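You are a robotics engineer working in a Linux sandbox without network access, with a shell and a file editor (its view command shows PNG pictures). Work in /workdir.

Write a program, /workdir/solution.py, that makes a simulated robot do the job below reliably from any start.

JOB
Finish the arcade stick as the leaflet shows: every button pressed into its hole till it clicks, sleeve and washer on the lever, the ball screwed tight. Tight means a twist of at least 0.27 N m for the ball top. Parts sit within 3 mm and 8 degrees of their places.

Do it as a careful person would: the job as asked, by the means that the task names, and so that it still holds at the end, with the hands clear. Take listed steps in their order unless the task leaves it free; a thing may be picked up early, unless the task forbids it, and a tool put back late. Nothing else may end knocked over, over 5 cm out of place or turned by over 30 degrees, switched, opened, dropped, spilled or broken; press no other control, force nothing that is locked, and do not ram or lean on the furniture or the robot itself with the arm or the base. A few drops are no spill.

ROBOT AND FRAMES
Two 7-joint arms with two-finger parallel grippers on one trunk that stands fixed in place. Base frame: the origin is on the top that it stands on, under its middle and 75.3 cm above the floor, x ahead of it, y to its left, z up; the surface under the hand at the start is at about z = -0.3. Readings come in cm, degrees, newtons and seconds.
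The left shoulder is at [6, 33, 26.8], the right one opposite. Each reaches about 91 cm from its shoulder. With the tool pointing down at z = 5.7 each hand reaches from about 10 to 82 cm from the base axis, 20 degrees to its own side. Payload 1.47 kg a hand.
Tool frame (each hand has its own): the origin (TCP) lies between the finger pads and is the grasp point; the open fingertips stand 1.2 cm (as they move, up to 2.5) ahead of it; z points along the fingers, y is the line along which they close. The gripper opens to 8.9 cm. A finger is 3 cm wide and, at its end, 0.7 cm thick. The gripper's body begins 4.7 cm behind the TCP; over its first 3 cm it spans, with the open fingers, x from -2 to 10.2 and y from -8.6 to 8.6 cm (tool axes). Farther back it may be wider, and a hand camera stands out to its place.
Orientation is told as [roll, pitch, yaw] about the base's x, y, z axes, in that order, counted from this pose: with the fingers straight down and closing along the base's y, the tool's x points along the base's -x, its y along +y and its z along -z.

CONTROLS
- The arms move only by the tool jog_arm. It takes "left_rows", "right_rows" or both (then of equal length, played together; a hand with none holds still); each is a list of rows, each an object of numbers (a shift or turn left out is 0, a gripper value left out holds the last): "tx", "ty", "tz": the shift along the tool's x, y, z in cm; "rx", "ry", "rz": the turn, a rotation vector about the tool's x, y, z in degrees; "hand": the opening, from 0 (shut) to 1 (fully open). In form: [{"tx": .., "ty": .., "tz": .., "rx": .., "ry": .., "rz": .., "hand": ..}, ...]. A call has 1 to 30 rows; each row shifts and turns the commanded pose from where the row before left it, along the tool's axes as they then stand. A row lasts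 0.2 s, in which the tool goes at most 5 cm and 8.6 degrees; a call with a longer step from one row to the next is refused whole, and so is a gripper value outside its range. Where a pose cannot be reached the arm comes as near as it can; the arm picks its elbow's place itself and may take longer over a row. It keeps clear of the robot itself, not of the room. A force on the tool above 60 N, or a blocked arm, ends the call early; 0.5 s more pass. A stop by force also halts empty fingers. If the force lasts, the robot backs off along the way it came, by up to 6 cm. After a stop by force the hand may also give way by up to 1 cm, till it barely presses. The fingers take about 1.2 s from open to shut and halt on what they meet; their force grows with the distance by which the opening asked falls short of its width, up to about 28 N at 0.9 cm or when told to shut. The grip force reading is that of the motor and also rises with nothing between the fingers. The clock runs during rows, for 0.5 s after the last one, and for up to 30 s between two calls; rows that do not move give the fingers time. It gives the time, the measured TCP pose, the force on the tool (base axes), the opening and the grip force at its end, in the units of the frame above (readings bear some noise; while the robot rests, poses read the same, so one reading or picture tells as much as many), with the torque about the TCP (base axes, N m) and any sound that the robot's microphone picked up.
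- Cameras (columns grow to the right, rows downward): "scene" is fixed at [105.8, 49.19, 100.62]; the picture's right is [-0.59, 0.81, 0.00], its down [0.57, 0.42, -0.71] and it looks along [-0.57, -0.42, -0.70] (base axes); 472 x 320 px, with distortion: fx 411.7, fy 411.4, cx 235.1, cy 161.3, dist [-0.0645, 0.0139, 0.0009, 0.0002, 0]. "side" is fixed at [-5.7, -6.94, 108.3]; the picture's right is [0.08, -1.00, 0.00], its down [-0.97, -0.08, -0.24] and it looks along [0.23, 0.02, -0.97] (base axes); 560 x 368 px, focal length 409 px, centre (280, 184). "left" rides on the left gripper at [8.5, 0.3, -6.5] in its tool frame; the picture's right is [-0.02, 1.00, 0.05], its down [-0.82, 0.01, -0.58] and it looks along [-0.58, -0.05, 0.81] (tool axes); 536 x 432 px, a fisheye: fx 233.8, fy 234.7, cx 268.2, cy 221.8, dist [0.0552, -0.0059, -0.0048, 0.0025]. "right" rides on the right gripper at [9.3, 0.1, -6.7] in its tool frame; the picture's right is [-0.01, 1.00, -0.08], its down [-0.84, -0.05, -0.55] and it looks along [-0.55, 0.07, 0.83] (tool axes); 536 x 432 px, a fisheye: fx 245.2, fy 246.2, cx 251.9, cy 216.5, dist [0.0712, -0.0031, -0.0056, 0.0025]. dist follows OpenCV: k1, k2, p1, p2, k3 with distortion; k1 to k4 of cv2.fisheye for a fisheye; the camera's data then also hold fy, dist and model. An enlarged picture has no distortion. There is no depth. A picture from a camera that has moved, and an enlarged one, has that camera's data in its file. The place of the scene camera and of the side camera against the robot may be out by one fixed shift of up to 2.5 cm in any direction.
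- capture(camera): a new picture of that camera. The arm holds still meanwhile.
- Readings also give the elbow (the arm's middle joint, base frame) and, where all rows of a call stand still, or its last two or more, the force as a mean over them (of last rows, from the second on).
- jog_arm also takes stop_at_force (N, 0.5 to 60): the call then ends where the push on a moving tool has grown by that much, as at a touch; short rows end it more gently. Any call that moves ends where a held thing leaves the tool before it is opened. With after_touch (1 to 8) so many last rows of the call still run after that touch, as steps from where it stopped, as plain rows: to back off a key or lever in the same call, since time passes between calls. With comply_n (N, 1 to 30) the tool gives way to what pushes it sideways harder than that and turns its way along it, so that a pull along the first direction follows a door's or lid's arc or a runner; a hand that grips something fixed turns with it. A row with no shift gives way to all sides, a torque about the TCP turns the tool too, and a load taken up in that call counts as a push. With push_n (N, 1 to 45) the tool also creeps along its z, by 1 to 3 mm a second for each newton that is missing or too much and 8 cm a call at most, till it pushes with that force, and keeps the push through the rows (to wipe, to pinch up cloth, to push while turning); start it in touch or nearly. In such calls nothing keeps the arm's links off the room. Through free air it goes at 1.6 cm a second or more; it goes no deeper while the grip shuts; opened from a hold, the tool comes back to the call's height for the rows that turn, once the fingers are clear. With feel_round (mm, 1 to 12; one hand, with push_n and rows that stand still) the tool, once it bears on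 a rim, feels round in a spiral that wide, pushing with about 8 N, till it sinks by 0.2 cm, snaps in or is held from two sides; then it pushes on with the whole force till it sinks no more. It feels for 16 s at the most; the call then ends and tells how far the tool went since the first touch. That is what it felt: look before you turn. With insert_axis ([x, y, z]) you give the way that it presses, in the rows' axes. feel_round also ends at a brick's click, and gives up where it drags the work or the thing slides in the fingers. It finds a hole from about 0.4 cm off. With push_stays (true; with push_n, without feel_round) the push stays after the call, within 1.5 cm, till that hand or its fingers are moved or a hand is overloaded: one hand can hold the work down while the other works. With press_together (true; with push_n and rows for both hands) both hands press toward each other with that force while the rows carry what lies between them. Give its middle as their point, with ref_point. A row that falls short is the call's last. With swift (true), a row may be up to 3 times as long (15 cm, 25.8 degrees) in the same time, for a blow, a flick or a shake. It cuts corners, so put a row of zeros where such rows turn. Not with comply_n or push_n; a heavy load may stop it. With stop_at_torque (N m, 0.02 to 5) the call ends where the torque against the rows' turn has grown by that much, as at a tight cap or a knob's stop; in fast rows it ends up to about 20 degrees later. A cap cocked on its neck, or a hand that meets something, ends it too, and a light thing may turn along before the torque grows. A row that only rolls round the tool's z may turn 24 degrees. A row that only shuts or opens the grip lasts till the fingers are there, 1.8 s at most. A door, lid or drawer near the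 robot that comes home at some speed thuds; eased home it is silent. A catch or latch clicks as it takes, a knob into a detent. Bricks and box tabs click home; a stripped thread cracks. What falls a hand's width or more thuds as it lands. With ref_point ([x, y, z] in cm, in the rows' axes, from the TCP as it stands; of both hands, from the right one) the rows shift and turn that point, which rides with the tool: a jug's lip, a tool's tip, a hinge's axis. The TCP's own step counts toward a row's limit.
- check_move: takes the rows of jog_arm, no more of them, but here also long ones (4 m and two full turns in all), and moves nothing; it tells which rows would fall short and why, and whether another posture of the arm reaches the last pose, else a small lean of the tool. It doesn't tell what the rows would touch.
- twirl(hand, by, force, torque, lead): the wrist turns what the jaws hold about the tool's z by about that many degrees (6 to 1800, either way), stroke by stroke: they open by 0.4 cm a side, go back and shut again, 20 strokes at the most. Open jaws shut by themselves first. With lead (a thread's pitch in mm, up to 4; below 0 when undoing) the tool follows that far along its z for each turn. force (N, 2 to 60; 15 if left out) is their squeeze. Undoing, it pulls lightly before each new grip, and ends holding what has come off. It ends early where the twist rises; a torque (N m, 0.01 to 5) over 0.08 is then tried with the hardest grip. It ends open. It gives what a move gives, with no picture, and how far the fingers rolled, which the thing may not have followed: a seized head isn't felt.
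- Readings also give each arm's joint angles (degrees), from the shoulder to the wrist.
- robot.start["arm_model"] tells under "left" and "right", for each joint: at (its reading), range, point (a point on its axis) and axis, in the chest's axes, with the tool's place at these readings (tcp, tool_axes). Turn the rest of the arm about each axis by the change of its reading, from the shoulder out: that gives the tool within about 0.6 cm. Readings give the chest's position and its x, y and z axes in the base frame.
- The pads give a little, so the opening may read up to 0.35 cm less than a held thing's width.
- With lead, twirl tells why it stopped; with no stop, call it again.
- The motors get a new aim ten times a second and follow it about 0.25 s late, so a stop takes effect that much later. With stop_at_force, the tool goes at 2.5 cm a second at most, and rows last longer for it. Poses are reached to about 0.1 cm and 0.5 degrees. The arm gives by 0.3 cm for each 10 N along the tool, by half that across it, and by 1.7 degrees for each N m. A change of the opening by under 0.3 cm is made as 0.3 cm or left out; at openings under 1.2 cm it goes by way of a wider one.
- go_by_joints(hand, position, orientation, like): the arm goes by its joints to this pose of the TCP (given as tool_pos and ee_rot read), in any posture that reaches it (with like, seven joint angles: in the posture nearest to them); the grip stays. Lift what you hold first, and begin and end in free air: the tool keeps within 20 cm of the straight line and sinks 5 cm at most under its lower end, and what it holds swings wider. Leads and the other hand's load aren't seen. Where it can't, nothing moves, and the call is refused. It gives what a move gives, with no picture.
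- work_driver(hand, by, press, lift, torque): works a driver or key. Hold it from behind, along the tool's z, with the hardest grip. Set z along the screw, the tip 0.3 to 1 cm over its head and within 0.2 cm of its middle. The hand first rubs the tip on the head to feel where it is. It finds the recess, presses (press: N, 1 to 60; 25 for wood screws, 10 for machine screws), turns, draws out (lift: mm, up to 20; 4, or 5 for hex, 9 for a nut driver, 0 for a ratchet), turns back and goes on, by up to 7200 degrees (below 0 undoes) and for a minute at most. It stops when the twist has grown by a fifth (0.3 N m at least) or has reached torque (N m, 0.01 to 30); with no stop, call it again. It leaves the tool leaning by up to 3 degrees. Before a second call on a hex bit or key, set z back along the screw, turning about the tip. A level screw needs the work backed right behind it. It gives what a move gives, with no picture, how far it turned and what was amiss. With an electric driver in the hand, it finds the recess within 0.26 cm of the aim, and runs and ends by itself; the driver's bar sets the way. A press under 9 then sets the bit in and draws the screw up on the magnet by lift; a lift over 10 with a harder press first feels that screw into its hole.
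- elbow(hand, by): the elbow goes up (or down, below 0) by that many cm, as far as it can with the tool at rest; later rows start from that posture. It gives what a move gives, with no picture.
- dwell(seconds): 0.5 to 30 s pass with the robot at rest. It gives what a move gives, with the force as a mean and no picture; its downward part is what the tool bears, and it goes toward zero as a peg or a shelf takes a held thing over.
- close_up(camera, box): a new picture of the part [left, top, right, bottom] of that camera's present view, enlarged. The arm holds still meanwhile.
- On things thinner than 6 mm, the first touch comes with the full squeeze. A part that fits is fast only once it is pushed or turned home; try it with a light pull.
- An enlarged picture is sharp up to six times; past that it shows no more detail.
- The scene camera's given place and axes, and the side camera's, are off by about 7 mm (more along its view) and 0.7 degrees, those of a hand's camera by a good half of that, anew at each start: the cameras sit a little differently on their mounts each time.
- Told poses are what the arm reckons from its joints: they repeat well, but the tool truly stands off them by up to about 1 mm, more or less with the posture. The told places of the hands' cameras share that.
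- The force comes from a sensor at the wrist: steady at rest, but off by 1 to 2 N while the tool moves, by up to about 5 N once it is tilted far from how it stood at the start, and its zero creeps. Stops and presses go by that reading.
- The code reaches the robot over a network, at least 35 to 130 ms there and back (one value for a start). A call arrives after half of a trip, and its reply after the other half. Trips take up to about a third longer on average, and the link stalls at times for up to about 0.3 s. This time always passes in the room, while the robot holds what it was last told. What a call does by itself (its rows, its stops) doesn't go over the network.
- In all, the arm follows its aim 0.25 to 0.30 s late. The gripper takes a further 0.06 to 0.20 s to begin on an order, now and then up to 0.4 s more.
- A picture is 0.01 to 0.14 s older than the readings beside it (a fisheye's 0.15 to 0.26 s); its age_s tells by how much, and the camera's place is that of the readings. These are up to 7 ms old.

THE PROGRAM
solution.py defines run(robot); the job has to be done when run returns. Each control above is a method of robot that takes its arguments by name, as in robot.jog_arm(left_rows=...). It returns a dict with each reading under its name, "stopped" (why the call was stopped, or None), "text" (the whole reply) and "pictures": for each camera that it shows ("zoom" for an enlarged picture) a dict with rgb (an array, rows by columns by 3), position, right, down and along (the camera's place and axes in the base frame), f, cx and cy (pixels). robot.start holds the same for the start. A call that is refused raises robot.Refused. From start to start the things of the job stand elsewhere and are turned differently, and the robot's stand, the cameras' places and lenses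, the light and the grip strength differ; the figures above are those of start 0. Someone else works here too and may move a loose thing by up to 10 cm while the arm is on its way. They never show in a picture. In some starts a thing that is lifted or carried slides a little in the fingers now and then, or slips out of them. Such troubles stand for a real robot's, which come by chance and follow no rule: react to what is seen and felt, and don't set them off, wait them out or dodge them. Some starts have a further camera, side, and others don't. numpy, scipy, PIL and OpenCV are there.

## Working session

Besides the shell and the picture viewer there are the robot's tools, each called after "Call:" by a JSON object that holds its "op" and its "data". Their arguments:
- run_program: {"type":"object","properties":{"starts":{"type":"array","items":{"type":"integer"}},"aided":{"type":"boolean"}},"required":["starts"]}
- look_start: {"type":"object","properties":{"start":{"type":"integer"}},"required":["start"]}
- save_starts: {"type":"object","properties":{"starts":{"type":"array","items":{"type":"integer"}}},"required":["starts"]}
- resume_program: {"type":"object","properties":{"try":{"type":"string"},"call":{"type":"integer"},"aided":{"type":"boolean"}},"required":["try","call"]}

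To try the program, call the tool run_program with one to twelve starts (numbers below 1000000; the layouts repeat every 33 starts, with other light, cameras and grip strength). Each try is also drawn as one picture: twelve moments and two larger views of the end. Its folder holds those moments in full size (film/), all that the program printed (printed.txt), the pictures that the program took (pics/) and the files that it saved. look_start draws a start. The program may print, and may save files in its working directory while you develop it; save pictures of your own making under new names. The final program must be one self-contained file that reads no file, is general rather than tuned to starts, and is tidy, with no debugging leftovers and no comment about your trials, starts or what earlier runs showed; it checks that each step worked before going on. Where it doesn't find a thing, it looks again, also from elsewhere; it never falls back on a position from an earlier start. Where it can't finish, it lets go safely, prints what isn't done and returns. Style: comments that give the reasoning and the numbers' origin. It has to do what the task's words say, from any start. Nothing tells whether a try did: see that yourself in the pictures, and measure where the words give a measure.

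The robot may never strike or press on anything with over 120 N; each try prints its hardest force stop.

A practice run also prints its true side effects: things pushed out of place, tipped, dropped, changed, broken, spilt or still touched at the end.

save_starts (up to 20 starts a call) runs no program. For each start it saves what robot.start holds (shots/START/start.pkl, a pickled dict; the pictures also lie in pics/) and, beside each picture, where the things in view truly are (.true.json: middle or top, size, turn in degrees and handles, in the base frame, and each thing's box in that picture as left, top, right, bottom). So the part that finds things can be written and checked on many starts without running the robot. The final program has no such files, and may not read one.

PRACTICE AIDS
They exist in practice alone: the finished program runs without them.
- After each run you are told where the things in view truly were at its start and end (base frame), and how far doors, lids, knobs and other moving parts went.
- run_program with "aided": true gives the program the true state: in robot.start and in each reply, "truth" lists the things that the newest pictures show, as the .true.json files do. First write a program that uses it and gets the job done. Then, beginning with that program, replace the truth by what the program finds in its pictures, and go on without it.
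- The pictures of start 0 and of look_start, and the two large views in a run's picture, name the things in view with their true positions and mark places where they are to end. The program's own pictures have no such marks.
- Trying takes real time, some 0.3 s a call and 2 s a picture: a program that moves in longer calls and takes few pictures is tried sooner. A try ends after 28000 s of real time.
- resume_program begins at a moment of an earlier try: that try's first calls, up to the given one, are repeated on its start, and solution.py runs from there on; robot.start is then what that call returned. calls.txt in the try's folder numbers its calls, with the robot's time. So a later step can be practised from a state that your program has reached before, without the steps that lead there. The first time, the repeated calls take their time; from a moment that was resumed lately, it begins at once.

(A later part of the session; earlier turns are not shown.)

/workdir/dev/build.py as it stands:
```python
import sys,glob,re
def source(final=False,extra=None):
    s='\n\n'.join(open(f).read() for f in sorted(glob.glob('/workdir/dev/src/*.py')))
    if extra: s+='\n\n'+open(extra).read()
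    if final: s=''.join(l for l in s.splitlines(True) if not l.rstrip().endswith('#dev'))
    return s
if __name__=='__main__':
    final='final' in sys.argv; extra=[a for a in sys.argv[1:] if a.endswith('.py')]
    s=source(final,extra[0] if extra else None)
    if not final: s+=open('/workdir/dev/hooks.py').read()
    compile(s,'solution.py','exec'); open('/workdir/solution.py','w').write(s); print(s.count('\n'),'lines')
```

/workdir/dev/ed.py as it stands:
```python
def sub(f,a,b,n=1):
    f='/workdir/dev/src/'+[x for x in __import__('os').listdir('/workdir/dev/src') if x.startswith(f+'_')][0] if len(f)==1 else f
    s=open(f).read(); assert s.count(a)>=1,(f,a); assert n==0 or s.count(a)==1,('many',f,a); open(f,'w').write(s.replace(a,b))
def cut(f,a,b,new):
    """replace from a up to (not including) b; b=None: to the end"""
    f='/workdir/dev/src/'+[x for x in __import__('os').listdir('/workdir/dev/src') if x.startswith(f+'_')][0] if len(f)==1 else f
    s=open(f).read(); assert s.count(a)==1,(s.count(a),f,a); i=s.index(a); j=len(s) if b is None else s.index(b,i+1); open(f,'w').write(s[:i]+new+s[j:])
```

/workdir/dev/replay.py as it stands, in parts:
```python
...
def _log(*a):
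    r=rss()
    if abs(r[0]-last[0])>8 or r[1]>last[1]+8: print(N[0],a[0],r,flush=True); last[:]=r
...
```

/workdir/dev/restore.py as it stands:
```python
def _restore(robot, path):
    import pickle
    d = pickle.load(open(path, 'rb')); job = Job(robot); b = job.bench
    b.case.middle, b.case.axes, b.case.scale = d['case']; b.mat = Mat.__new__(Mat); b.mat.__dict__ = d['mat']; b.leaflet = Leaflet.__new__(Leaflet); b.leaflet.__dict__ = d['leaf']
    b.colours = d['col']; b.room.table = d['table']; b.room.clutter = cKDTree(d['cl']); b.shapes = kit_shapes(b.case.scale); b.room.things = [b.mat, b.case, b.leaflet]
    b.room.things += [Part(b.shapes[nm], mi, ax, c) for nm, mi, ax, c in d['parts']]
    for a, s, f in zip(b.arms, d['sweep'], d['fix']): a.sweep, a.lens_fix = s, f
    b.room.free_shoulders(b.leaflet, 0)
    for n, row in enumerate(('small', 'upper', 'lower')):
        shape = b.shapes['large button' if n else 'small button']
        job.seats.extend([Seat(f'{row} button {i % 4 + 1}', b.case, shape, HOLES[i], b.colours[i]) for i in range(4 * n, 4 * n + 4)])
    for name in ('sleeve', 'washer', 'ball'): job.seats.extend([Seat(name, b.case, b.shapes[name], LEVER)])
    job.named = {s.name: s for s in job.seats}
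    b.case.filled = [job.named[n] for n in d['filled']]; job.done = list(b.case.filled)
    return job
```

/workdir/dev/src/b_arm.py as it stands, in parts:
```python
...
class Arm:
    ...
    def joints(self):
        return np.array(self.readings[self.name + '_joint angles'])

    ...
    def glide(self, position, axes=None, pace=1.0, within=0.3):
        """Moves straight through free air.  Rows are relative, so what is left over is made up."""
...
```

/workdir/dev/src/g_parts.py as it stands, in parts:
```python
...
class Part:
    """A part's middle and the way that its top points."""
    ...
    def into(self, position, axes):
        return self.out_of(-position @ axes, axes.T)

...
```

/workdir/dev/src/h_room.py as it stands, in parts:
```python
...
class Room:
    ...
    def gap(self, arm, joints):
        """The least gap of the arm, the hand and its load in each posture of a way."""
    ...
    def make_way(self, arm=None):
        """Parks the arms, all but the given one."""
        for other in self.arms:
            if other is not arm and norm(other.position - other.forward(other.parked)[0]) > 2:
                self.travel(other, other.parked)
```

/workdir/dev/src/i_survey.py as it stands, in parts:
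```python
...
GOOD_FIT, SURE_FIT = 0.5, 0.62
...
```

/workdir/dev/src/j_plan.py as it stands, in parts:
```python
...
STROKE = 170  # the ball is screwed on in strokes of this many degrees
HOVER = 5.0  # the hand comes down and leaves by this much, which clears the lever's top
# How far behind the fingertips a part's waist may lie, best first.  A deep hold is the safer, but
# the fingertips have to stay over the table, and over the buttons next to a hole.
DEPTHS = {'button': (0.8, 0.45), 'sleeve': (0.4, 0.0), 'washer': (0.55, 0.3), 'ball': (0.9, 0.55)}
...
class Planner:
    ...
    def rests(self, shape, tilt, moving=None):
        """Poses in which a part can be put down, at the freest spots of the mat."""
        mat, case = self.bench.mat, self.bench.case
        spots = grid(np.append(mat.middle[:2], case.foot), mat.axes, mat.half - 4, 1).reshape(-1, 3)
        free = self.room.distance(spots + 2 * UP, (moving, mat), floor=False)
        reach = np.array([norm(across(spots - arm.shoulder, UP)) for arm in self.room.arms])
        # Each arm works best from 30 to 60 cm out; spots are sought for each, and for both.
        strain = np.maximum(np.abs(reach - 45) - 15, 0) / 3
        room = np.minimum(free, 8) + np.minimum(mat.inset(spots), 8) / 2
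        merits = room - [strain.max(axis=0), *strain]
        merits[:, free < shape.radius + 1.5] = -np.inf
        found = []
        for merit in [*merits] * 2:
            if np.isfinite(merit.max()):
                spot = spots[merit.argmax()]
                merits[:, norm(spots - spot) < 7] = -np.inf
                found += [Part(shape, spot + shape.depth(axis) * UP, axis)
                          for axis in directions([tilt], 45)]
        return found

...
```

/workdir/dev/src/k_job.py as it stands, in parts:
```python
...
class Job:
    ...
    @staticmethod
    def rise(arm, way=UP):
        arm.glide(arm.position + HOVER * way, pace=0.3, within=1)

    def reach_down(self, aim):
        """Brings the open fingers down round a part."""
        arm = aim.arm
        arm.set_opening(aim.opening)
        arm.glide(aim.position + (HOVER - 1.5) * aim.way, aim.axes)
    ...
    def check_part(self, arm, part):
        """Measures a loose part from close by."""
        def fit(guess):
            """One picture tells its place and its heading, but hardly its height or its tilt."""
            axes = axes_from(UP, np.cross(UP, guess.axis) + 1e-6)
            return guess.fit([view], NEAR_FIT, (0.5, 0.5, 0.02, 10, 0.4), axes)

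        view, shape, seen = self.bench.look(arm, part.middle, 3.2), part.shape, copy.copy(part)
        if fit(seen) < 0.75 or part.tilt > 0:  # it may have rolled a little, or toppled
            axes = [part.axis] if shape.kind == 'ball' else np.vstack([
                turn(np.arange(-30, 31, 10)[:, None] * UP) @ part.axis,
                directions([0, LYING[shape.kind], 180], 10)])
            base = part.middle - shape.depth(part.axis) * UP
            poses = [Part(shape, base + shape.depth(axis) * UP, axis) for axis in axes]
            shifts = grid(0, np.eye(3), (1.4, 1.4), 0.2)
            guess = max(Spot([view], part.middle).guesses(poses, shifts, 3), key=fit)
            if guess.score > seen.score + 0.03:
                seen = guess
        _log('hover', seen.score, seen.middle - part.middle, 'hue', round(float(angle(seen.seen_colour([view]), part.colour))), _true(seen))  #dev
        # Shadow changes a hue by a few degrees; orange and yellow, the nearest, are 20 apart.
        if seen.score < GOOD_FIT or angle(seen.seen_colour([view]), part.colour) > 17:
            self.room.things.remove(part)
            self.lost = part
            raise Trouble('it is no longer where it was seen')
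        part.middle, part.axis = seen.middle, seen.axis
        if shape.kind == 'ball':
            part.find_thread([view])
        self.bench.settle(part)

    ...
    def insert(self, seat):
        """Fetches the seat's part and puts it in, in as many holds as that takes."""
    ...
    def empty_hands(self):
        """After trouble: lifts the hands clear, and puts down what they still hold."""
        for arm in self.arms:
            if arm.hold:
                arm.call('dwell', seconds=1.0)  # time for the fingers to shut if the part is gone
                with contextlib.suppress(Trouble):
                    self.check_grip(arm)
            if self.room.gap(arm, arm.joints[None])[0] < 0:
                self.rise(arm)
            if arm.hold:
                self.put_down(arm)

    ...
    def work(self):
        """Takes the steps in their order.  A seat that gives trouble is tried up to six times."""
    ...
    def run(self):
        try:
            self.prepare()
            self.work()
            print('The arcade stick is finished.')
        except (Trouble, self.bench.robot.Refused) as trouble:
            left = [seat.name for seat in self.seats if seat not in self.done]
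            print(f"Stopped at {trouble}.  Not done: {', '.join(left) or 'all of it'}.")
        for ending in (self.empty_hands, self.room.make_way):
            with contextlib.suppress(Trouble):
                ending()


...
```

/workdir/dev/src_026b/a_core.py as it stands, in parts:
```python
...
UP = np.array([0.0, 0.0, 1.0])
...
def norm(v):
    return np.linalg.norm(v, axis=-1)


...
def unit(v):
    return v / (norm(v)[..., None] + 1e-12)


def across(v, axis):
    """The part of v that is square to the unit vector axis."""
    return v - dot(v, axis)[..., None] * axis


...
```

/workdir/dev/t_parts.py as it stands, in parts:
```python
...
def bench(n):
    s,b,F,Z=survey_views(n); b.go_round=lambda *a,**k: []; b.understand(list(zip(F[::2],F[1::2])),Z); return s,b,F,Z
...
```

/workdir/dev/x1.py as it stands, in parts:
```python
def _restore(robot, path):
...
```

```bash
cd /workdir/dev; grep -n GOOD_FIT src/*.py | head -3; for f in ../runs/02[4-9]*/log.txt ../runs/03*/log.txt; do grep -v '   not ' $f | grep -B2 -A1 'TROUBLE.*it is no longer where' | grep -v TROUBLE | awk -v n=$(basename $(dirname $f)) '{print n, $0}' | cut -c1-130; done | grep -v ' --$' | head -120
```

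```text
src/i_survey.py:11:GOOD_FIT, SURE_FIT = 0.5, 0.62
src/i_survey.py:164:        if score < GOOD_FIT:
src/i_survey.py:307:                self.find_parts(self.find_spots(near, place, 3), GOOD_FIT + 0.05)
024_start35 [169] PICK small button right [42.67, 19.65, 1.53] 0.0 lam 0.0 cost 0.0
024_start35 [175] hover 0.22 [0.04, -0.08, -0.0] hue 3 ERR [-2.09, 6.27, -0.07] tilt 11/0
024_start35 [186] found 0 small button [44.83, 13.38, 1.53] 0.0 0.77 0.77 [148.0, 155.0, 155.0]
025_start54 [169] PICK small button right [55.11, -15.09, 2.05] 0.0 lam 0.0 cost 0.35
025_start54 [175] hover 0.17 [1.48, 1.58, -0.06] hue 1 ERR [-4.01, 0.79, -0.12] tilt 84/0
025_start54 [184] found 0 small button [60.57, -14.3, 2.04] 0.0 0.74 0.74 [174.0, 167.0, 175.0]
026_start50 [170] PICK small button right [44.55, -37.88, 0.88] 0.0 lam 7.5 cost 4.16
026_start50 [176] hover 0.17 [-0.16, -0.34, 0.0] hue 1 ERR [-4.7, -0.42, -0.02] tilt 3/0
026_start50 [185] found 0 small button [49.24, -37.8, 0.88] 0.0 0.77 0.77 [137.0, 144.0, 130.0]
026_start51 [180] PICK small button left [63.75, 26.63, 1.93] 0.0 lam 0.0 cost 0.0
026_start51 [184] hover 0.13 [0.56, -1.35, -0.0] hue 3 ERR [-6.49, 4.38, 0.03] tilt 3/0
026_start51 [193] found 0 small button [70.85, 20.88, 1.94] 0.0 0.71 0.71 [154.0, 139.0, 127.0]
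026_start52 [199] PICK small button left [39.84, -16.42, 1.85] 0.0 lam 0.0 cost 0.0
026_start52 [203] hover 0.19 [-1.43, -0.44, -0.06] hue 2 ERR [-8.89, -0.26, -0.11] tilt 84/0
026_start52 [214] found 0 small button [47.41, -16.58, 1.86] 0.0 0.66 0.66 [212.0, 207.0, 194.0]
026_start92 [300] PICK small button left [35.37, -17.82, 6.49] 0.0 lam 0.0 cost 0.0
026_start92 [303] hover 0.41 [1.06, -0.32, -0.0] hue 7 ERR [1.03, -0.23, 1.68] tilt 9/0
026_start92 [315] seated 0.98 [-0.12, 0.05, 0.21] 0.38 ERR [0.1, -0.0, -0.13] tilt 0/0
029_start3004 [369] PICK small button left [34.61, 52.21, 1.68] 0.0 lam 0.0 cost 1.41
029_start3004 [373] hover 0.19 [0.1, -0.13, -0.0] hue 36 
029_start3004 [382] found 0 small button [40.83, 52.38, 1.67] 0.0 0.84 0.84 [209.0, 105.0, 49.0]
029_start3023 [340] PICK large button right [76.4, -8.72, 1.43] 16.67 lam 30.0 cost 1.35
029_start3023 [346] hover 0.16 [0.21, 0.04, -0.0] hue 23 
029_start3023 [355] found 0 large button [81.29, -0.78, 1.13] 0.0 0.86 0.86 [52.0, 111.0, 56.0]
029_start3031 [252] PICK small button left [52.84, 35.13, 1.86] 0.0 lam 0.0 cost 2.63
029_start3031 [256] hover 0.25 [-1.23, 1.21, -0.06] hue 1 
029_start3031 [265] found 0 small button [55.7, 30.82, 1.86] 0.0 0.72 0.72 [195.0, 183.0, 179.0]
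029_start56 [514] PICK sleeve left [44.31, -2.52, 1.63] 0.0 lam 0.0 cost 4.71
029_start56 [520] hover 0.41 [-1.26, -0.75, -0.5] hue 2 
029_start56 [531] CLOSER sleeve [44.42, -2.49, 1.5] 0.54
029_start56 [540] PICK sleeve left [44.4, -2.48, 1.63] 0.0 lam 0.0 cost 5.15
029_start56 [545] hover 0.37 [-1.29, -0.79, -0.5] hue 2 
029_start56 [556] CLOSER sleeve [44.39, -2.51, 1.51] 0.58
029_start56 [565] PICK sleeve left [44.37, -2.48, 1.63] 0.0 lam 0.0 cost 4.96
029_start56 [570] hover 0.47 [-1.36, -0.85, -0.51] hue 4 
029_start56 [581] CLOSER sleeve [44.4, -2.46, 1.48] 0.57
029_start56 [590] PICK sleeve left [44.39, -2.47, 1.63] 0.0 lam 0.0 cost 5.12
029_start56 [595] hover 0.39 [-1.35, -0.81, -0.5] hue 2 
029_start56 [606] CLOSER sleeve [44.39, -2.49, 1.53] 0.59
029_start56 [615] PICK sleeve left [44.38, -2.48, 1.63] 0.0 lam 0.0 cost 5.05
029_start56 [620] hover 0.36 [-1.31, -0.78, -0.5] hue 3 
029_start56 [631] found 0 sleeve [44.4, -2.44, 1.63] 0.0 0.63 0.63 [93.0, 88.0, 84.0]
029_start92 [551] PICK sleeve left [30.11, -13.56, 1.98] 0.0 lam 0.0 cost 0.31
029_start92 [557] hover 0.3 [-0.62, 0.86, -0.51] hue 2 
029_start92 [568] found 0 sleeve [35.39, -8.95, 2.1] 0.0 0.66 0.66 [100.0, 107.0, 103.0]
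031_start3005 [483] PICK large button left [46.68, -13.77, 1.58] 0.0 lam 0.0 cost 2.79
031_start3005 [489] hover 0.2 [-1.24, 1.54, 0.21] hue 24 
031_start3005 [500] found 0 large button [49.16, -21.66, 1.66] 0.0 0.7 0.7 [30.0, 83.0, 41.0]
031_start3011 [556] PICK large button right [15.15, -38.67, 0.7] 0.0 lam 30.0 cost 7.11
031_start3011 [561] hover 0.46 [-0.22, 0.19, 0.0] hue 6 
031_start3011 [571] found 0 large button [15.14, -38.73, 0.7] 0.0 0.72 0.72 [30.0, 83.0, 34.0]
031_start3011 [571] PICK large button right [15.14, -38.73, 0.7] 0.0 lam 30.0 cost 7.11
031_start3011 [574] hover 0.41 [-0.15, 0.16, 0.0] hue 7 
031_start3011 [584] found 0 large button [15.16, -38.75, 0.7] 0.0 0.74 0.74 [29.0, 81.0, 33.0]
031_start3032 [198] PICK small button right [54.86, -25.79, 1.87] 0.0 lam 0.0 cost 0.18
031_start3032 [204] hover 0.24 [-0.19, -0.8, -0.06] hue 37 
031_start3032 [213] found 0 small button [56.51, -20.96, 1.91] 0.0 0.83 0.83 [206.0, 93.0, 51.0]
```

```bash
cd /workdir/dev; cat > /tmp/e.py <<'E'
import sys; sys.path.insert(0,'/workdir/dev')
from ed import *
sub('k','''    def rise(arm, way=UP):
        arm.glide(arm.position + HOVER * way, pace=0.3, within=1)
''','''    def rise(arm, way=UP):
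        goal, out = arm.position + HOVER * way, across(arm.position - arm.shoulder, UP)
        try:
            arm.glide(goal, pace=0.3, within=1)
        except Trouble:  # at its own body or the end of its reach, the arm needs a slanting way
            arm.glide(goal + 2.5 * np.sign(BEST_REACH - norm(out)) * unit(out), pace=0.3, within=1)
''')
sub('k','''        # Shadow changes a hue by a few degrees; orange and yellow, the nearest, are 20 apart.
        if seen.score < GOOD_FIT or angle''','''        # An empty place scores up to 0.3, so a dim part passes if it is just where it was.
        least = 0.38 if norm(seen.middle - part.middle) < 0.4 else GOOD_FIT
        # Shadow changes a hue by a few degrees; orange and yellow, the nearest, are 20 apart.
        if seen.score < least or angle''')
sub('k','''            if self.room.gap(arm, arm.joints[None])[0] < 0:
                self.rise(arm)
''','''            if self.room.gap(arm, arm.joints[None])[0] < 0:
                with contextlib.suppress(Trouble):  # else the next move gets out by the joints
                    self.rise(arm)
''')
sub('k','''        for ending in (self.empty_hands, self.room.make_way):
''','''        for ending in (self.empty_hands, self.room.make_way) * 2:  # again, from the free posture
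''')
sub('j','''HOVER = 5.0  # the hand comes down and leaves by this much, which clears the lever's top
''','''HOVER = 5.0  # the hand comes down and leaves by this much, which clears the lever's top
BEST_REACH = 45  # an arm works best from 30 to 60 cm out
''')
sub('j','''        # Each arm works best from 30 to 60 cm out; spots are sought for each, and for both.
        strain = np.maximum(np.abs(reach - 45) - 15, 0) / 3
''','''        # Spots are sought for each arm, and for both.
        strain = np.maximum(np.abs(reach - BEST_REACH) - 15, 0) / 3
''')
E
python3 /tmp/e.py; cat restore.py > x1.py; cat >> x1.py <<'E'
def run(robot):
    job = _restore(robot, '/workdir/runs/031_start3011/state593.pkl')
    arm = job.arms[1]; shape = job.bench.shapes['large button']
    arm.hold = Part(shape, np.array([15.04, -38.68, 0.7])).into(arm.position, arm.axes); arm.hold.middle[1] = 0
    job.rise(arm)
    _log('RISEN', arm.position)
    job.empty_hands()
    job.seats = job.seats[11:]
    job.work()
    job.room.make_way()
E
python3 build.py x1.py
```

```text
2495 lines
```

Call:
{"op": "resume_program", "data": {"try": "031_start3011", "call": 592}}

```text
start 3011: the program ran to its end; ended at 1038 s after 15 calls; force stops 0; side effects: none; picture: runs/032_start3011/film.png
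truly, at the start (base frame, cm): arcade stick case middle [42.2, -24.6, 4.3], turned 59.0 degrees; shaft sleeve middle [67.0, -22.7, 0.5], turned 22.0 degrees; dust washer middle [47.0, 0.0, 1.6], turned 80.0 degrees; large red pushbutton middle [33.5, -61.9, 0.9], turned 6.0 degrees; large yellow pushbutton middle [46.3, -49.6, 1.7], turned -140.0 degrees; large green pushbutton middle [15.2, -38.8, 0.7], turned 149.0 degrees; large blue pushbutton middle [59.8, -10.2, 1.7], turned 34.0 degrees; large blue pushbutton middle [29.4, -50.4, 1.7], turned -116.0 degrees; large red pushbutton middle [48.5, -5.8, 1.7], turned -178.0 degrees; large yellow pushbutton middle [73.3, -11.6, 0.7], turned 26.0 degrees; large green pushbutton middle [15.1, -49.6, 1.1], turned 169.0 degrees; small white pushbutton middle [55.4, -14.3, 1.7], turned 20.0 degrees; small orange pushbutton middle [31.0, -35.4, 1.7], turned -168.0 degrees; small orange pushbutton middle [46.0, 13.3, 0.6], turned -117.0 degrees; small white pushbutton middle [53.3, -30.1, 1.7], turned 150.0 degrees; ball top middle [60.9, -27.0, 2.0], turned 36.0 degrees
truly, at the end (base frame, cm): arcade stick case middle [42.2, -24.7, 4.3], turned 59.0 degrees; shaft sleeve middle [67.0, -22.7, 0.5], turned 22.0 degrees; dust washer middle [47.0, 0.0, 1.6], turned 80.0 degrees; large red pushbutton middle [46.1, -24.5, 4.3], turned 102.0 degrees; large yellow pushbutton middle [42.8, -22.5, 4.3], turned 166.0 degrees; large green pushbutton middle [56.4, -3.2, 1.7], turned 101.0 degrees; large blue pushbutton middle [47.1, -16.7, 4.3], turned 1.0 degrees; large blue pushbutton middle [45.5, -28.2, 4.3], turned -6.0 degrees; large red pushbutton middle [42.2, -26.2, 4.3], turned -168.0 degrees; large yellow pushbutton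 middle [47.9, -21.4, 4.3], turned 136.0 degrees; large green pushbutton middle [44.7, -19.4, 4.3], turned -149.0 degrees; small white pushbutton middle [36.5, -22.8, 4.3], turned 121.0 degrees; small orange pushbutton middle [40.2, -16.7, 4.3], turned -60.0 degrees; small orange pushbutton middle [38.3, -19.8, 4.3], turned -173.0 degrees; small white pushbutton middle [42.1, -13.7, 4.3], turned 91.0 degrees; ball top middle [60.9, -27.0, 2.0], turned 36.0 degrees
    s = (x.conj() * x).real
         ~~~~~~^^
TypeError: loop of ufunc does not support argument 0 of type NoneType which has no callable conjugate method
```

```bash
cd /workdir/dev; cat ../runs/032_start3011/log.txt | cut -c1-200 | head -50
```

```text
[2] sweep left -61.8 [-120.0, 120.0] 14.46 -52.0
[2] sweep right -6.5 [-120.0, 120.0] 1.52 12.0
[3]   < jog_arm 1018.9  ["right hand out of reach, approached as far as the arm can: row 2 (row 2: the arm would meet the robot's body; short by 1.2 cm and 0.0 degrees)"]
[4] RISEN [17.55, -40.09, 8.52]
[9] hold 0.86 [0.12, -0.04, -0.0] 
[9] PUT [56.45, -3.01, 1.49] 0.0 3.77
[12] down [-0.01, 0.06, 0.1] [-0.3, 0.0, 0.4]
[15] AttributeError: 'NoneType' object has no attribute 'conjugate'

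The above exception was the direct cause of the following exception:

Traceback (most recent call last):
  File "solution.py", line 2493, in run
    try: _run(_Rec(robot))
         ~~~~^^^^^^^^^^^^^
  File "solution.py", line 2449, in run
    job.empty_hands()
    ~~~~~~~~~~~~~~~^^
  File "solution.py", line 2376, in empty_hands
    self.put_down(arm)
    ~~~~~~~~~~~~~^^^^^
  File "solution.py", line 2229, in put_down
    self.check_part(arm, part)
    ~~~~~~~~~~~~~~~^^^^^^^^^^^
  File "solution.py", line 2024, in check_part
    _log('hover', seen.score, seen.middle - part.middle, 'hue', round(float(angle(seen.seen_colour([view]), part.colour))), _true(seen))  #dev
                                                                            ~~~~~^^^^^^^^^^^^^^^^^^^^^^^^^^^^^^^^^^^^^^^
  File "solution.py", line 51, in angle
    return np.degrees(np.arccos(np.clip(dot(unit(a), unit(b)), -1, 1)))
                                                     ~~~~^^^
  File "solution.py", line 42, in unit
    return v / (norm(v)[..., None] + 1e-12)
                ~~~~^^^
  File "solution.py", line 34, in norm
    return np.linalg.norm(v, axis=-1)
           ~~~~~~~~~~~~~~^^^^^^^^^^^^
TypeError: loop of ufunc does not support argument 0 of type NoneType which has no callable conjugate method

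[15] real 32.05 cpu 0.78
```

```bash
cd /workdir/dev; cat src/a_core.py src/g_parts.py
```

```text
"""Finishes the arcade stick: twelve buttons, the sleeve, the washer and the ball top.

Both hands first look at the bench from above.  The case's holes calibrate the hand cameras, the
leaflet's view "from above" tells which colour goes where, and the parts are found by their
outlines.  Each part is then fetched, measured in the fingers, fitted and checked, in the order of
the leaflet's steps.

Lengths are in cm, angles in degrees, forces in N, all in the base frame unless a name says
otherwise.  A pose is a position and a matrix whose columns are the axes.
"""
import collections
import contextlib
import copy
import functools
import itertools
import re

import cv2
import numpy as np
from scipy import ndimage
from scipy.optimize import linear_sum_assignment
from scipy.signal import fftconvolve
from scipy.sparse.csgraph import dijkstra
from scipy.spatial import cKDTree
from scipy.spatial.transform import Rotation

# ------------------------------------------------------------------------------------ geometry

UP = np.array([0.0, 0.0, 1.0])
FINGERS_DOWN = np.diag([-1.0, 1.0, -1.0])  # the tool's axes at roll = pitch = yaw = 0


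def norm(v):
    return np.linalg.norm(v, axis=-1)


def dot(a, b):
    return np.sum(a * b, axis=-1)


def unit(v):
    return v / (norm(v)[..., None] + 1e-12)


def across(v, axis):
    """The part of v that is square to the unit vector axis."""
    return v - dot(v, axis)[..., None] * axis


def angle(a, b):
    return np.degrees(np.arccos(np.clip(dot(unit(a), unit(b)), -1, 1)))


def angle_about(axis, a, b):
    """The signed turn about the unit vector axis that takes a towards b."""
    return np.degrees(np.arctan2(dot(axis, np.cross(a, b)), dot(across(a, axis), b)))


def heading(degrees):
    a = np.radians(degrees)
    return np.stack([np.cos(a), np.sin(a), np.zeros_like(a)], axis=-1)


def turn(rotation_vector):
    flat = Rotation.from_rotvec(np.reshape(rotation_vector, (-1, 3)), degrees=True)
    return flat.as_matrix().reshape(np.shape(rotation_vector) + (3,))


def turn_vector(matrix):
    return Rotation.from_matrix(matrix).as_rotvec(degrees=True)


def axes_from(z, y):
    """Axes with the given z, and with y as near to the given one as that allows."""
    z = unit(z)
    y = unit(across(y, z))
    return np.stack(np.broadcast_arrays(np.cross(y, z), y, z), axis=-1)


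def axes_along(z):
    """Some axes with the given z."""
    return axes_from(z, np.eye(3)[np.argmin(np.abs(z), axis=-1)])


def rotate(axes, v):
    return np.einsum('...ij,...j->...i', axes, v)
# ------------------------------------------------------------------------------------ the parts


class Shape:
    """A kind of part.  All are round: profile is (radius, height) from the foot to the top.

    rings are edges within the silhouette: (radius, height, brighter side as for find_edges).
    waist is the height of its widest place, where the fingers take it.
    """

    def __init__(self, name, scale, profile, rings, waist):
        self.name, self.kind = name, name.split()[-1]
        self.two_way = len(profile) == 2  # a plain tube may go on with either end up
        self.radii, heights = np.transpose(profile) * scale
        self.radius, self.height = self.radii.max(), heights[-1]
        self.heights = heights - self.height / 2
        self.waist = waist * scale - self.height / 2
        self.rings = [(r * scale, h * scale - self.height / 2, side) for r, h, side in rings]

    def depth(self, axis):
        """How far the lowest point lies under the middle."""
        cos = axis[..., 2, None]
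        return np.max(self.radii * np.sqrt(np.abs(1 - cos * cos)) - self.heights * cos, axis=-1)

    def contains(self, points):
        bound = np.interp(points[..., 2], self.heights, self.radii, left=0, right=0)
        return norm(points[..., :2]) < bound - 0.004

    @functools.lru_cache(maxsize=4096)
    def outline(self, slant, distance):
        """Points, tangents and brighter sides, seen from slant degrees off the axis towards x."""
        def hoop(radius, height):
            return circle(height * 1.002 * UP, radius, int(np.pi * radius / spacing + 2) * 2)

        def unhidden(points, start):
            """Whether the lines of sight miss the part, from start in front of the points on."""
            lines = np.arange(start, 3.7, 0.05)[:, None, None] * unit(eye - points)
            return ~self.contains(points + lines).any(axis=0)

        eye, spacing = distance * turn([0, slant, 0]) @ UP, self.radius / 15 + 0.06
        profile = list(zip(self.radii, self.heights))
        lines = [hoop(*corner) for corner in profile]
        for (r0, h0), (r1, h1) in itertools.pairwise(profile):
            # Between two hoops, the silhouette is the line where the sight grazes the cone.
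            cos = (r0 + (eye[2] - h0) * (r1 - r0) / (h1 - h0)) / max(eye[0], 1e-6)
            for sign in (1, -1) if abs(cos) < 1 else ():
                spoke = heading(sign * np.degrees(np.arccos(cos)))
                a, b = r0 * spoke + h0 * UP, r1 * spoke + h1 * UP
                points = np.linspace(a, b, 2 * round(norm(b - a) / spacing) + 1)[1::2]
                lines.append((points, np.broadcast_to(unit(b - a), points.shape)))
        points, tangents = join(lines)
        tangents = tangents * np.sign(dot(np.cross(tangents, eye - points), points))[:, None]
        pieces = [(points, tangents, np.zeros(len(points)), unhidden(points, -3.625))]
        for radius, height, side in self.rings:
            if height * eye[2] > 0:  # it lies on the end that faces the eye
                points, tangents = hoop(radius, height)
                pieces.append((points, tangents * np.sign(height), np.full(len(points), side),
                               unhidden(points, 0.125)))
        points, tangents, brighter, shown = join(pieces)
        return points[shown], tangents[shown], brighter[shown]

    def outline_from(self, sight, axis):
        """The outline round the part's middle, as an eye that far off sees it."""
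        slant = round(float(angle(sight, axis)))
        distance = 1.5 ** round(np.log(norm(sight)) / np.log(1.5))  # in steps, for the cache
        points, tangents, brighter = self.outline(slant, distance)
        frame = axes_from(axis, np.cross(axis, sight) + 1e-9)
        return points @ frame.T, tangents @ frame.T, brighter


FLANGE_HEIGHT = 1.84  # from a button's foot to the underside of its flange
BALL_RADIUS, BALL_CENTRE = 1.665, 1.515  # the centre's height over the flat that has the thread
# The tilt of a part on its side: a button rests on its flange and foot, the washer on some edge.
LYING = {'button': 84, 'sleeve': 90, 'washer': 20, 'ball': 57}


def kit_shapes(scale):
    def button(name, body, flange, cap):
        profile = [(body - 0.15, 0), (body, 0.15), (body, FLANGE_HEIGHT - 0.01),
                   (flange, FLANGE_HEIGHT), (flange, 1.98), (flange - 0.06, 2.05), (cap, 2.06),
                   (cap, 2.35), (cap - 0.18, 2.49), (cap / 2, 2.53), (0.1, 2.55)]
        return Shape(name, scale, profile, [(cap + 0.04, 2.065, 1), (body - 0.15, 0, 0)], 1.92)

    def tube(name, outer, inner, height, brighter):
        rings = [(inner, 0, brighter), (inner, height, brighter)]
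        return Shape(name, scale, [(outer, 0), (outer, height)], rings, height / 2)

    globe = [(BALL_RADIUS * sin, BALL_CENTRE - BALL_RADIUS * cos)
             for cos, sin, _ in heading(np.linspace(24.5, 176, 15))]
    shapes = [button('small button', 1.10, 1.275, 0.89), button('large button', 1.38, 1.56, 1.17),
              tube('sleeve', 0.61, 0.455, 2.24, 1), tube('washer', 1.79, 0.65, 0.15, -1),
              Shape('ball', scale, globe, [], BALL_CENTRE)]
    return {shape.name: shape for shape in shapes}


class Part:
    """A part's middle and the way that its top points."""

    def __init__(self, shape, middle, axis=UP, colour=None):
        self.shape, self.middle, self.axis, self.colour = shape, middle, axis, colour
        self.score = 0.0

    def out_of(self, position, axes):
        """The part in the outer frame, if it is posed in a frame that has this pose."""
        return Part(self.shape, position + axes @ self.middle, axes @ self.axis, self.colour)

    def into(self, position, axes):
        return self.out_of(-position @ axes, axes.T)

    def turned_to(self, axis):
        """The part with another axis, turned about its waist."""
        middle = self.middle + self.shape.waist * (self.axis - axis)
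        return Part(self.shape, middle, axis, self.colour)

    @property
    def tilt(self):
        return angle(self.axis, UP)

    @property
    def foot(self):
        return self.middle - self.shape.height / 2 * self.axis

    @property
    def by_ends(self):
        """Of a hold: whether the fingers close along the part's axis."""
        return abs(self.axis[1]) > 0.9

    @property
    def width(self):
        """Of a hold: how far it keeps the fingers apart."""
        return self.shape.height if self.by_ends else 2 * self.shape.radius

    def solids(self):
        """Drums round the lower four fifths and round the rest, which may be narrower."""
        shape = self.shape
        top = shape.radii[shape.heights > 0.31 * shape.height].max()
        lower = self.middle - 0.095 * shape.height * self.axis
        return [Drum(lower, self.axis, shape.radius, 0.81 * shape.height),
                Drum(self.middle, self.axis, top, shape.height)]

    def seen_colour(self, views):
        rims = [self.shape.outline_from(view.eye - self.middle, self.axis)[0] for view in views]
        return median_colour(views, [self.middle + 0.6 * rim for rim in rims])

    def find_thread(self, views):
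        """Turns a ball's axis to its dark threaded hole, if that shows; True if so."""
        ways = directions(np.arange(0, 150, 3), 3)
        frames, centre = axes_along(ways), self.middle + self.shape.waist * self.axis
        # The hole's radius is 0.2 of the flat's depth; one ring of samples is in it, one round it.
        flat = norm(centre - self.foot)
        rings = [centre + flat * rotate(frames[:, None], circle(UP, r, 16)[0]) for r in (0.1, 0.33)]
        total = facing = 0
        for view in views:
            inside, outside = (view.colours(ring) for ring in rings)
            # The ball is vivid and the fingers are not; they may hide a fifth of the outer ring.
            vivid = np.sort(np.ptp(outside, axis=-1))[:, 3]
            weight = angle(ways, view.eye - centre) < 62
            light = inside.max(axis=-1).mean(axis=1)
            total += weight * np.maximum(1 - (light + 5) / (vivid + 5), 0)
            facing += weight
        darkness = total / (facing + 0.3)
        _log('thread', darkness.max(), ways[darkness.argmax()])  #dev
        if darkness.max() > 0.25:
            self.axis = -unit(np.maximum(darkness - 0.7 * darkness.max(), 0) @ ways)
            self.middle = centre - self.shape.waist * self.axis
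        return darkness.max() > 0.25

    def fit(self, views, reaches, doubts=(0.5, 0.5, 0.5, 15, 15), axes=np.eye(3), floor=-np.inf):
        """Fits the pose to the views.  The score is the share of the outline that lies on edges.

        doubts tell how far it may be off along the three axes, and turned about their x and y.
        What lies under the height floor is hidden.
        """
        drift, sideways = np.zeros(5), axes_from(self.axis, axes[:, 1] + 1e-6)[:, :2]
        if self.shape.kind == 'ball':  # its outline hardly tells its axis
            doubts = [*doubts[:3], 0.01, 0.01]
        for reach in reaches:
            equations = []
            for index, view in enumerate(views):
                sight = view.eye - self.middle
                spokes, tangents, brighter = self.shape.outline_from(sight, self.axis)
                points = self.middle + spokes
                normals, offsets, weights = find_edges(view, points, tangents, reach, brighter)
                rows = np.hstack([normals @ axes, np.radians(np.cross(spokes, normals)) @ sideways])
                shown = view.shows(points) & (points[:, 2] > floor)
                equations.append((rows, offsets, weights * shown, shown, np.full(len(rows), index)))
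            rows, offsets, weights, shown, source = join(equations)
            step = solve(rows, offsets, weights, reach / 3, doubts, drift)
            drift += step
            self.middle = self.middle + axes @ step[:3]
            self.axis = turn(sideways @ step[3:]) @ self.axis
        # Each view's place is off by up to a mm or two, so each may shift the outline a little.
        shares = []
        for own in (source == index for index in range(len(views))):
            left = (offsets - rows @ step)[own]
            left -= rows[own, :3] @ solve(rows[own, :3], left, weights[own], 0.05, [0.05] * 3)
            on_edges = np.sum(weights[own] / (1 + (left / 0.04) ** 4))
            shares.append(on_edges / max(shown[own].sum(), 20))
        self.score = np.mean(np.sort(shares)[len(shares) // 4:])  # a quarter may be hidden
        return self.score


class Seat:
    """Where one part belongs.

    Heights are those of the part's foot over the panel: at mouth it meets the seat, at home it
    ends, and at any of releases, best first, it is in far enough to be let go.  It then drops to
    within play of home.
    """
    HEIGHTS = {'button': (0, -FLANGE_HEIGHT, (-0.7, -0.5), 1.4),
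               'sleeve': (LEVER_HEIGHT, 0, (0.3, 1.2, 2.2), 0.35),
               'washer': (LEVER_HEIGHT, 0, (1.0, 1.7), 0.35),
               'ball': (LEVER_HEIGHT, 2.27, (2.7,), 0.7)}

    def __init__(self, name, case, shape, place, colour=None):
        self.name, self.case, self.shape, self.place, self.colour = name, case, shape, place, colour
        self.mouth, self.home, self.releases, self.play = self.HEIGHTS[shape.kind]

    def pose(self, height):
        return Part(self.shape, self.case.at(self.place + height * UP) + self.shape.height / 2 * UP)

    def takes(self, hold):
        """Whether the part can be fitted in this hold.  The ball has to turn about the tool's z."""
        lean = 180 - hold.tilt
        if self.shape.kind == 'ball':
            return lean < 5 and abs(hold.middle[0]) < 0.25
        return lean < 33 or self.shape.kind != 'button'


def edge_field(view, plane):
    """A plane's edges: the direction, doubled so that sides don't matter, and a size of 0 to 1."""
    slope = gradient(view.colours(plane) @ OPPONENT.astype(np.float32))
    pixels = min(norm(plane[0, 1] - plane[0, 0]) * view.detail(plane.mean(axis=(0, 1))), 2)
    doubled = np.sum(slope * slope, axis=-1)
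    return doubled / (np.abs(doubled) + (1.6 * view.grain * pixels) ** 2) * view.shows(plane)


def round_spots(views, middle, half, heights):
    """Places that have edges all round them in every view, best first, and their scores.

    Coloured parts score over 100, white ones 80, the sleeve 20 to 60.
    """
    step = 0.15
    offsets = grid(0, np.eye(3), (2.1, 2.1), step) @ (1, 1j, 0)
    radii = np.abs(offsets)
    places = np.array([grid(np.append(middle[:2], z), np.eye(3), half, 2 * step) for z in heights])
    total, seen = np.zeros(places.shape[:3] + (2,)), np.zeros(places.shape[:3] + (1,))
    level = np.mean(heights)
    for view in views:
        row, column = np.nonzero(view.shows(places[len(heights) // 2, ::4, ::4]))
        if len(row) < 9:
            continue
        window = np.s_[:, 4 * row.min():4 * row.max() + 2, 4 * column.min():4 * column.max() + 2]
        low, high = places[window][0, 0, 0, :2], places[window][0, -1, -1, :2]
        plane = grid(np.append((low + high) / 2, level), np.eye(3), (high - low) / 2 + 2.5, step)
        field, answers = edge_field(view, plane), []
        for inner, outer in ((0.4, 1.2), (1.1, 1.9)):
            # Round a part the edges face its middle.  A straight edge does so in part, but unlike
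            # them it has a mean direction, which is taken off.
            ring = ((radii > inner) & (radii < outer)) / (radii + step)
            facing = fftconvolve(field, ring * np.exp(-2j * np.angle(offsets)), 'same').real
            answers.append(facing - 0.5 * np.abs(fftconvolve(field, ring, 'same')))
        rays = places[window] - view.eye
        onto = view.eye + rays * (level - view.eye[2]) / rays[..., 2:]
        shown = view.shows(places[window])[..., None]
        total[window] += shown * sample(np.dstack(answers), (onto - plane[0, 0])[..., :2] / step)
        seen[window] += shown
    score = np.max(total / (seen + 0.5), axis=-1)
    best = score.max(axis=0)
    row, column = np.nonzero((best == ndimage.maximum_filter(best, 7)) & (best > 10))
    order = np.argsort(-best[row, column])
    return places[score.argmax(axis=0)[row, column], row, column][order], best[row, column][order]


def directions(tilts, apart):
    """Unit vectors at these tilts from the vertical, about so many degrees apart."""
    rings = [(tilt, max(round(360 * np.sin(tilt) / apart), 1)) for tilt in np.radians(tilts)]
    return np.vstack([circle(np.cos(tilt) * UP, np.sin(tilt), count)[0] for tilt, count in rings])


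class Spot:
    """The edges round one place in several views, to try poses of parts against."""
    STEP, HALF = 0.08, 56  # in cm and in pixels: room for the largest part at the farthest shift

    def __init__(self, views, place, roundness=0):
        self.views, self.place, self.roundness = views, place, roundness
        self.frames = [axes_along(place - view.eye) for view in views]

    @functools.lru_cache(maxsize=1)  # spots are tried one at a time, and there are a hundred
    def fields(self):
        half = [self.STEP * self.HALF] * 2
        fields = [edge_field(view, grid(self.place, frame, half, self.STEP))
                  for view, frame in zip(self.views, self.frames)]
        return [blur(field, 1.2).astype(np.complex64).ravel() for field in fields]

    def guesses(self, parts, shifts, count):
        """The best of these parts, each moved by the shift that suits it best."""
        shifts = np.reshape(shifts, (-1, 3))
        scores, stride = np.zeros((len(parts), len(shifts))), (1, 2 * self.HALF + 1)
        for view, frame, field in zip(self.views, self.frames, self.fields()):
            moves = np.round(shifts @ frame[:, :2] / self.STEP + self.HALF).astype(int) @ stride
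            for score, part in zip(scores, parts):
                spokes, tangents, _ = part.shape.outline_from(view.eye - self.place, part.axis)
                seen = (part.middle + spokes - view.eye) @ frame
                pixels = seen[:, :2] / seen[:, 2:] * norm(view.eye - self.place) / self.STEP
                wanted = -np.exp(-2j * np.angle(tangents @ frame @ (1, 1j, 0))).astype(np.complex64)
                places = moves[:, None] + np.round(pixels).astype(int) @ stride
                score += (field.take(places, mode='clip') @ wanted).real / len(pixels)
        return [parts[i].out_of(shifts[scores[i].argmax()], np.eye(3))
                for i in np.argsort(-scores.max(axis=1))[:count]]
```

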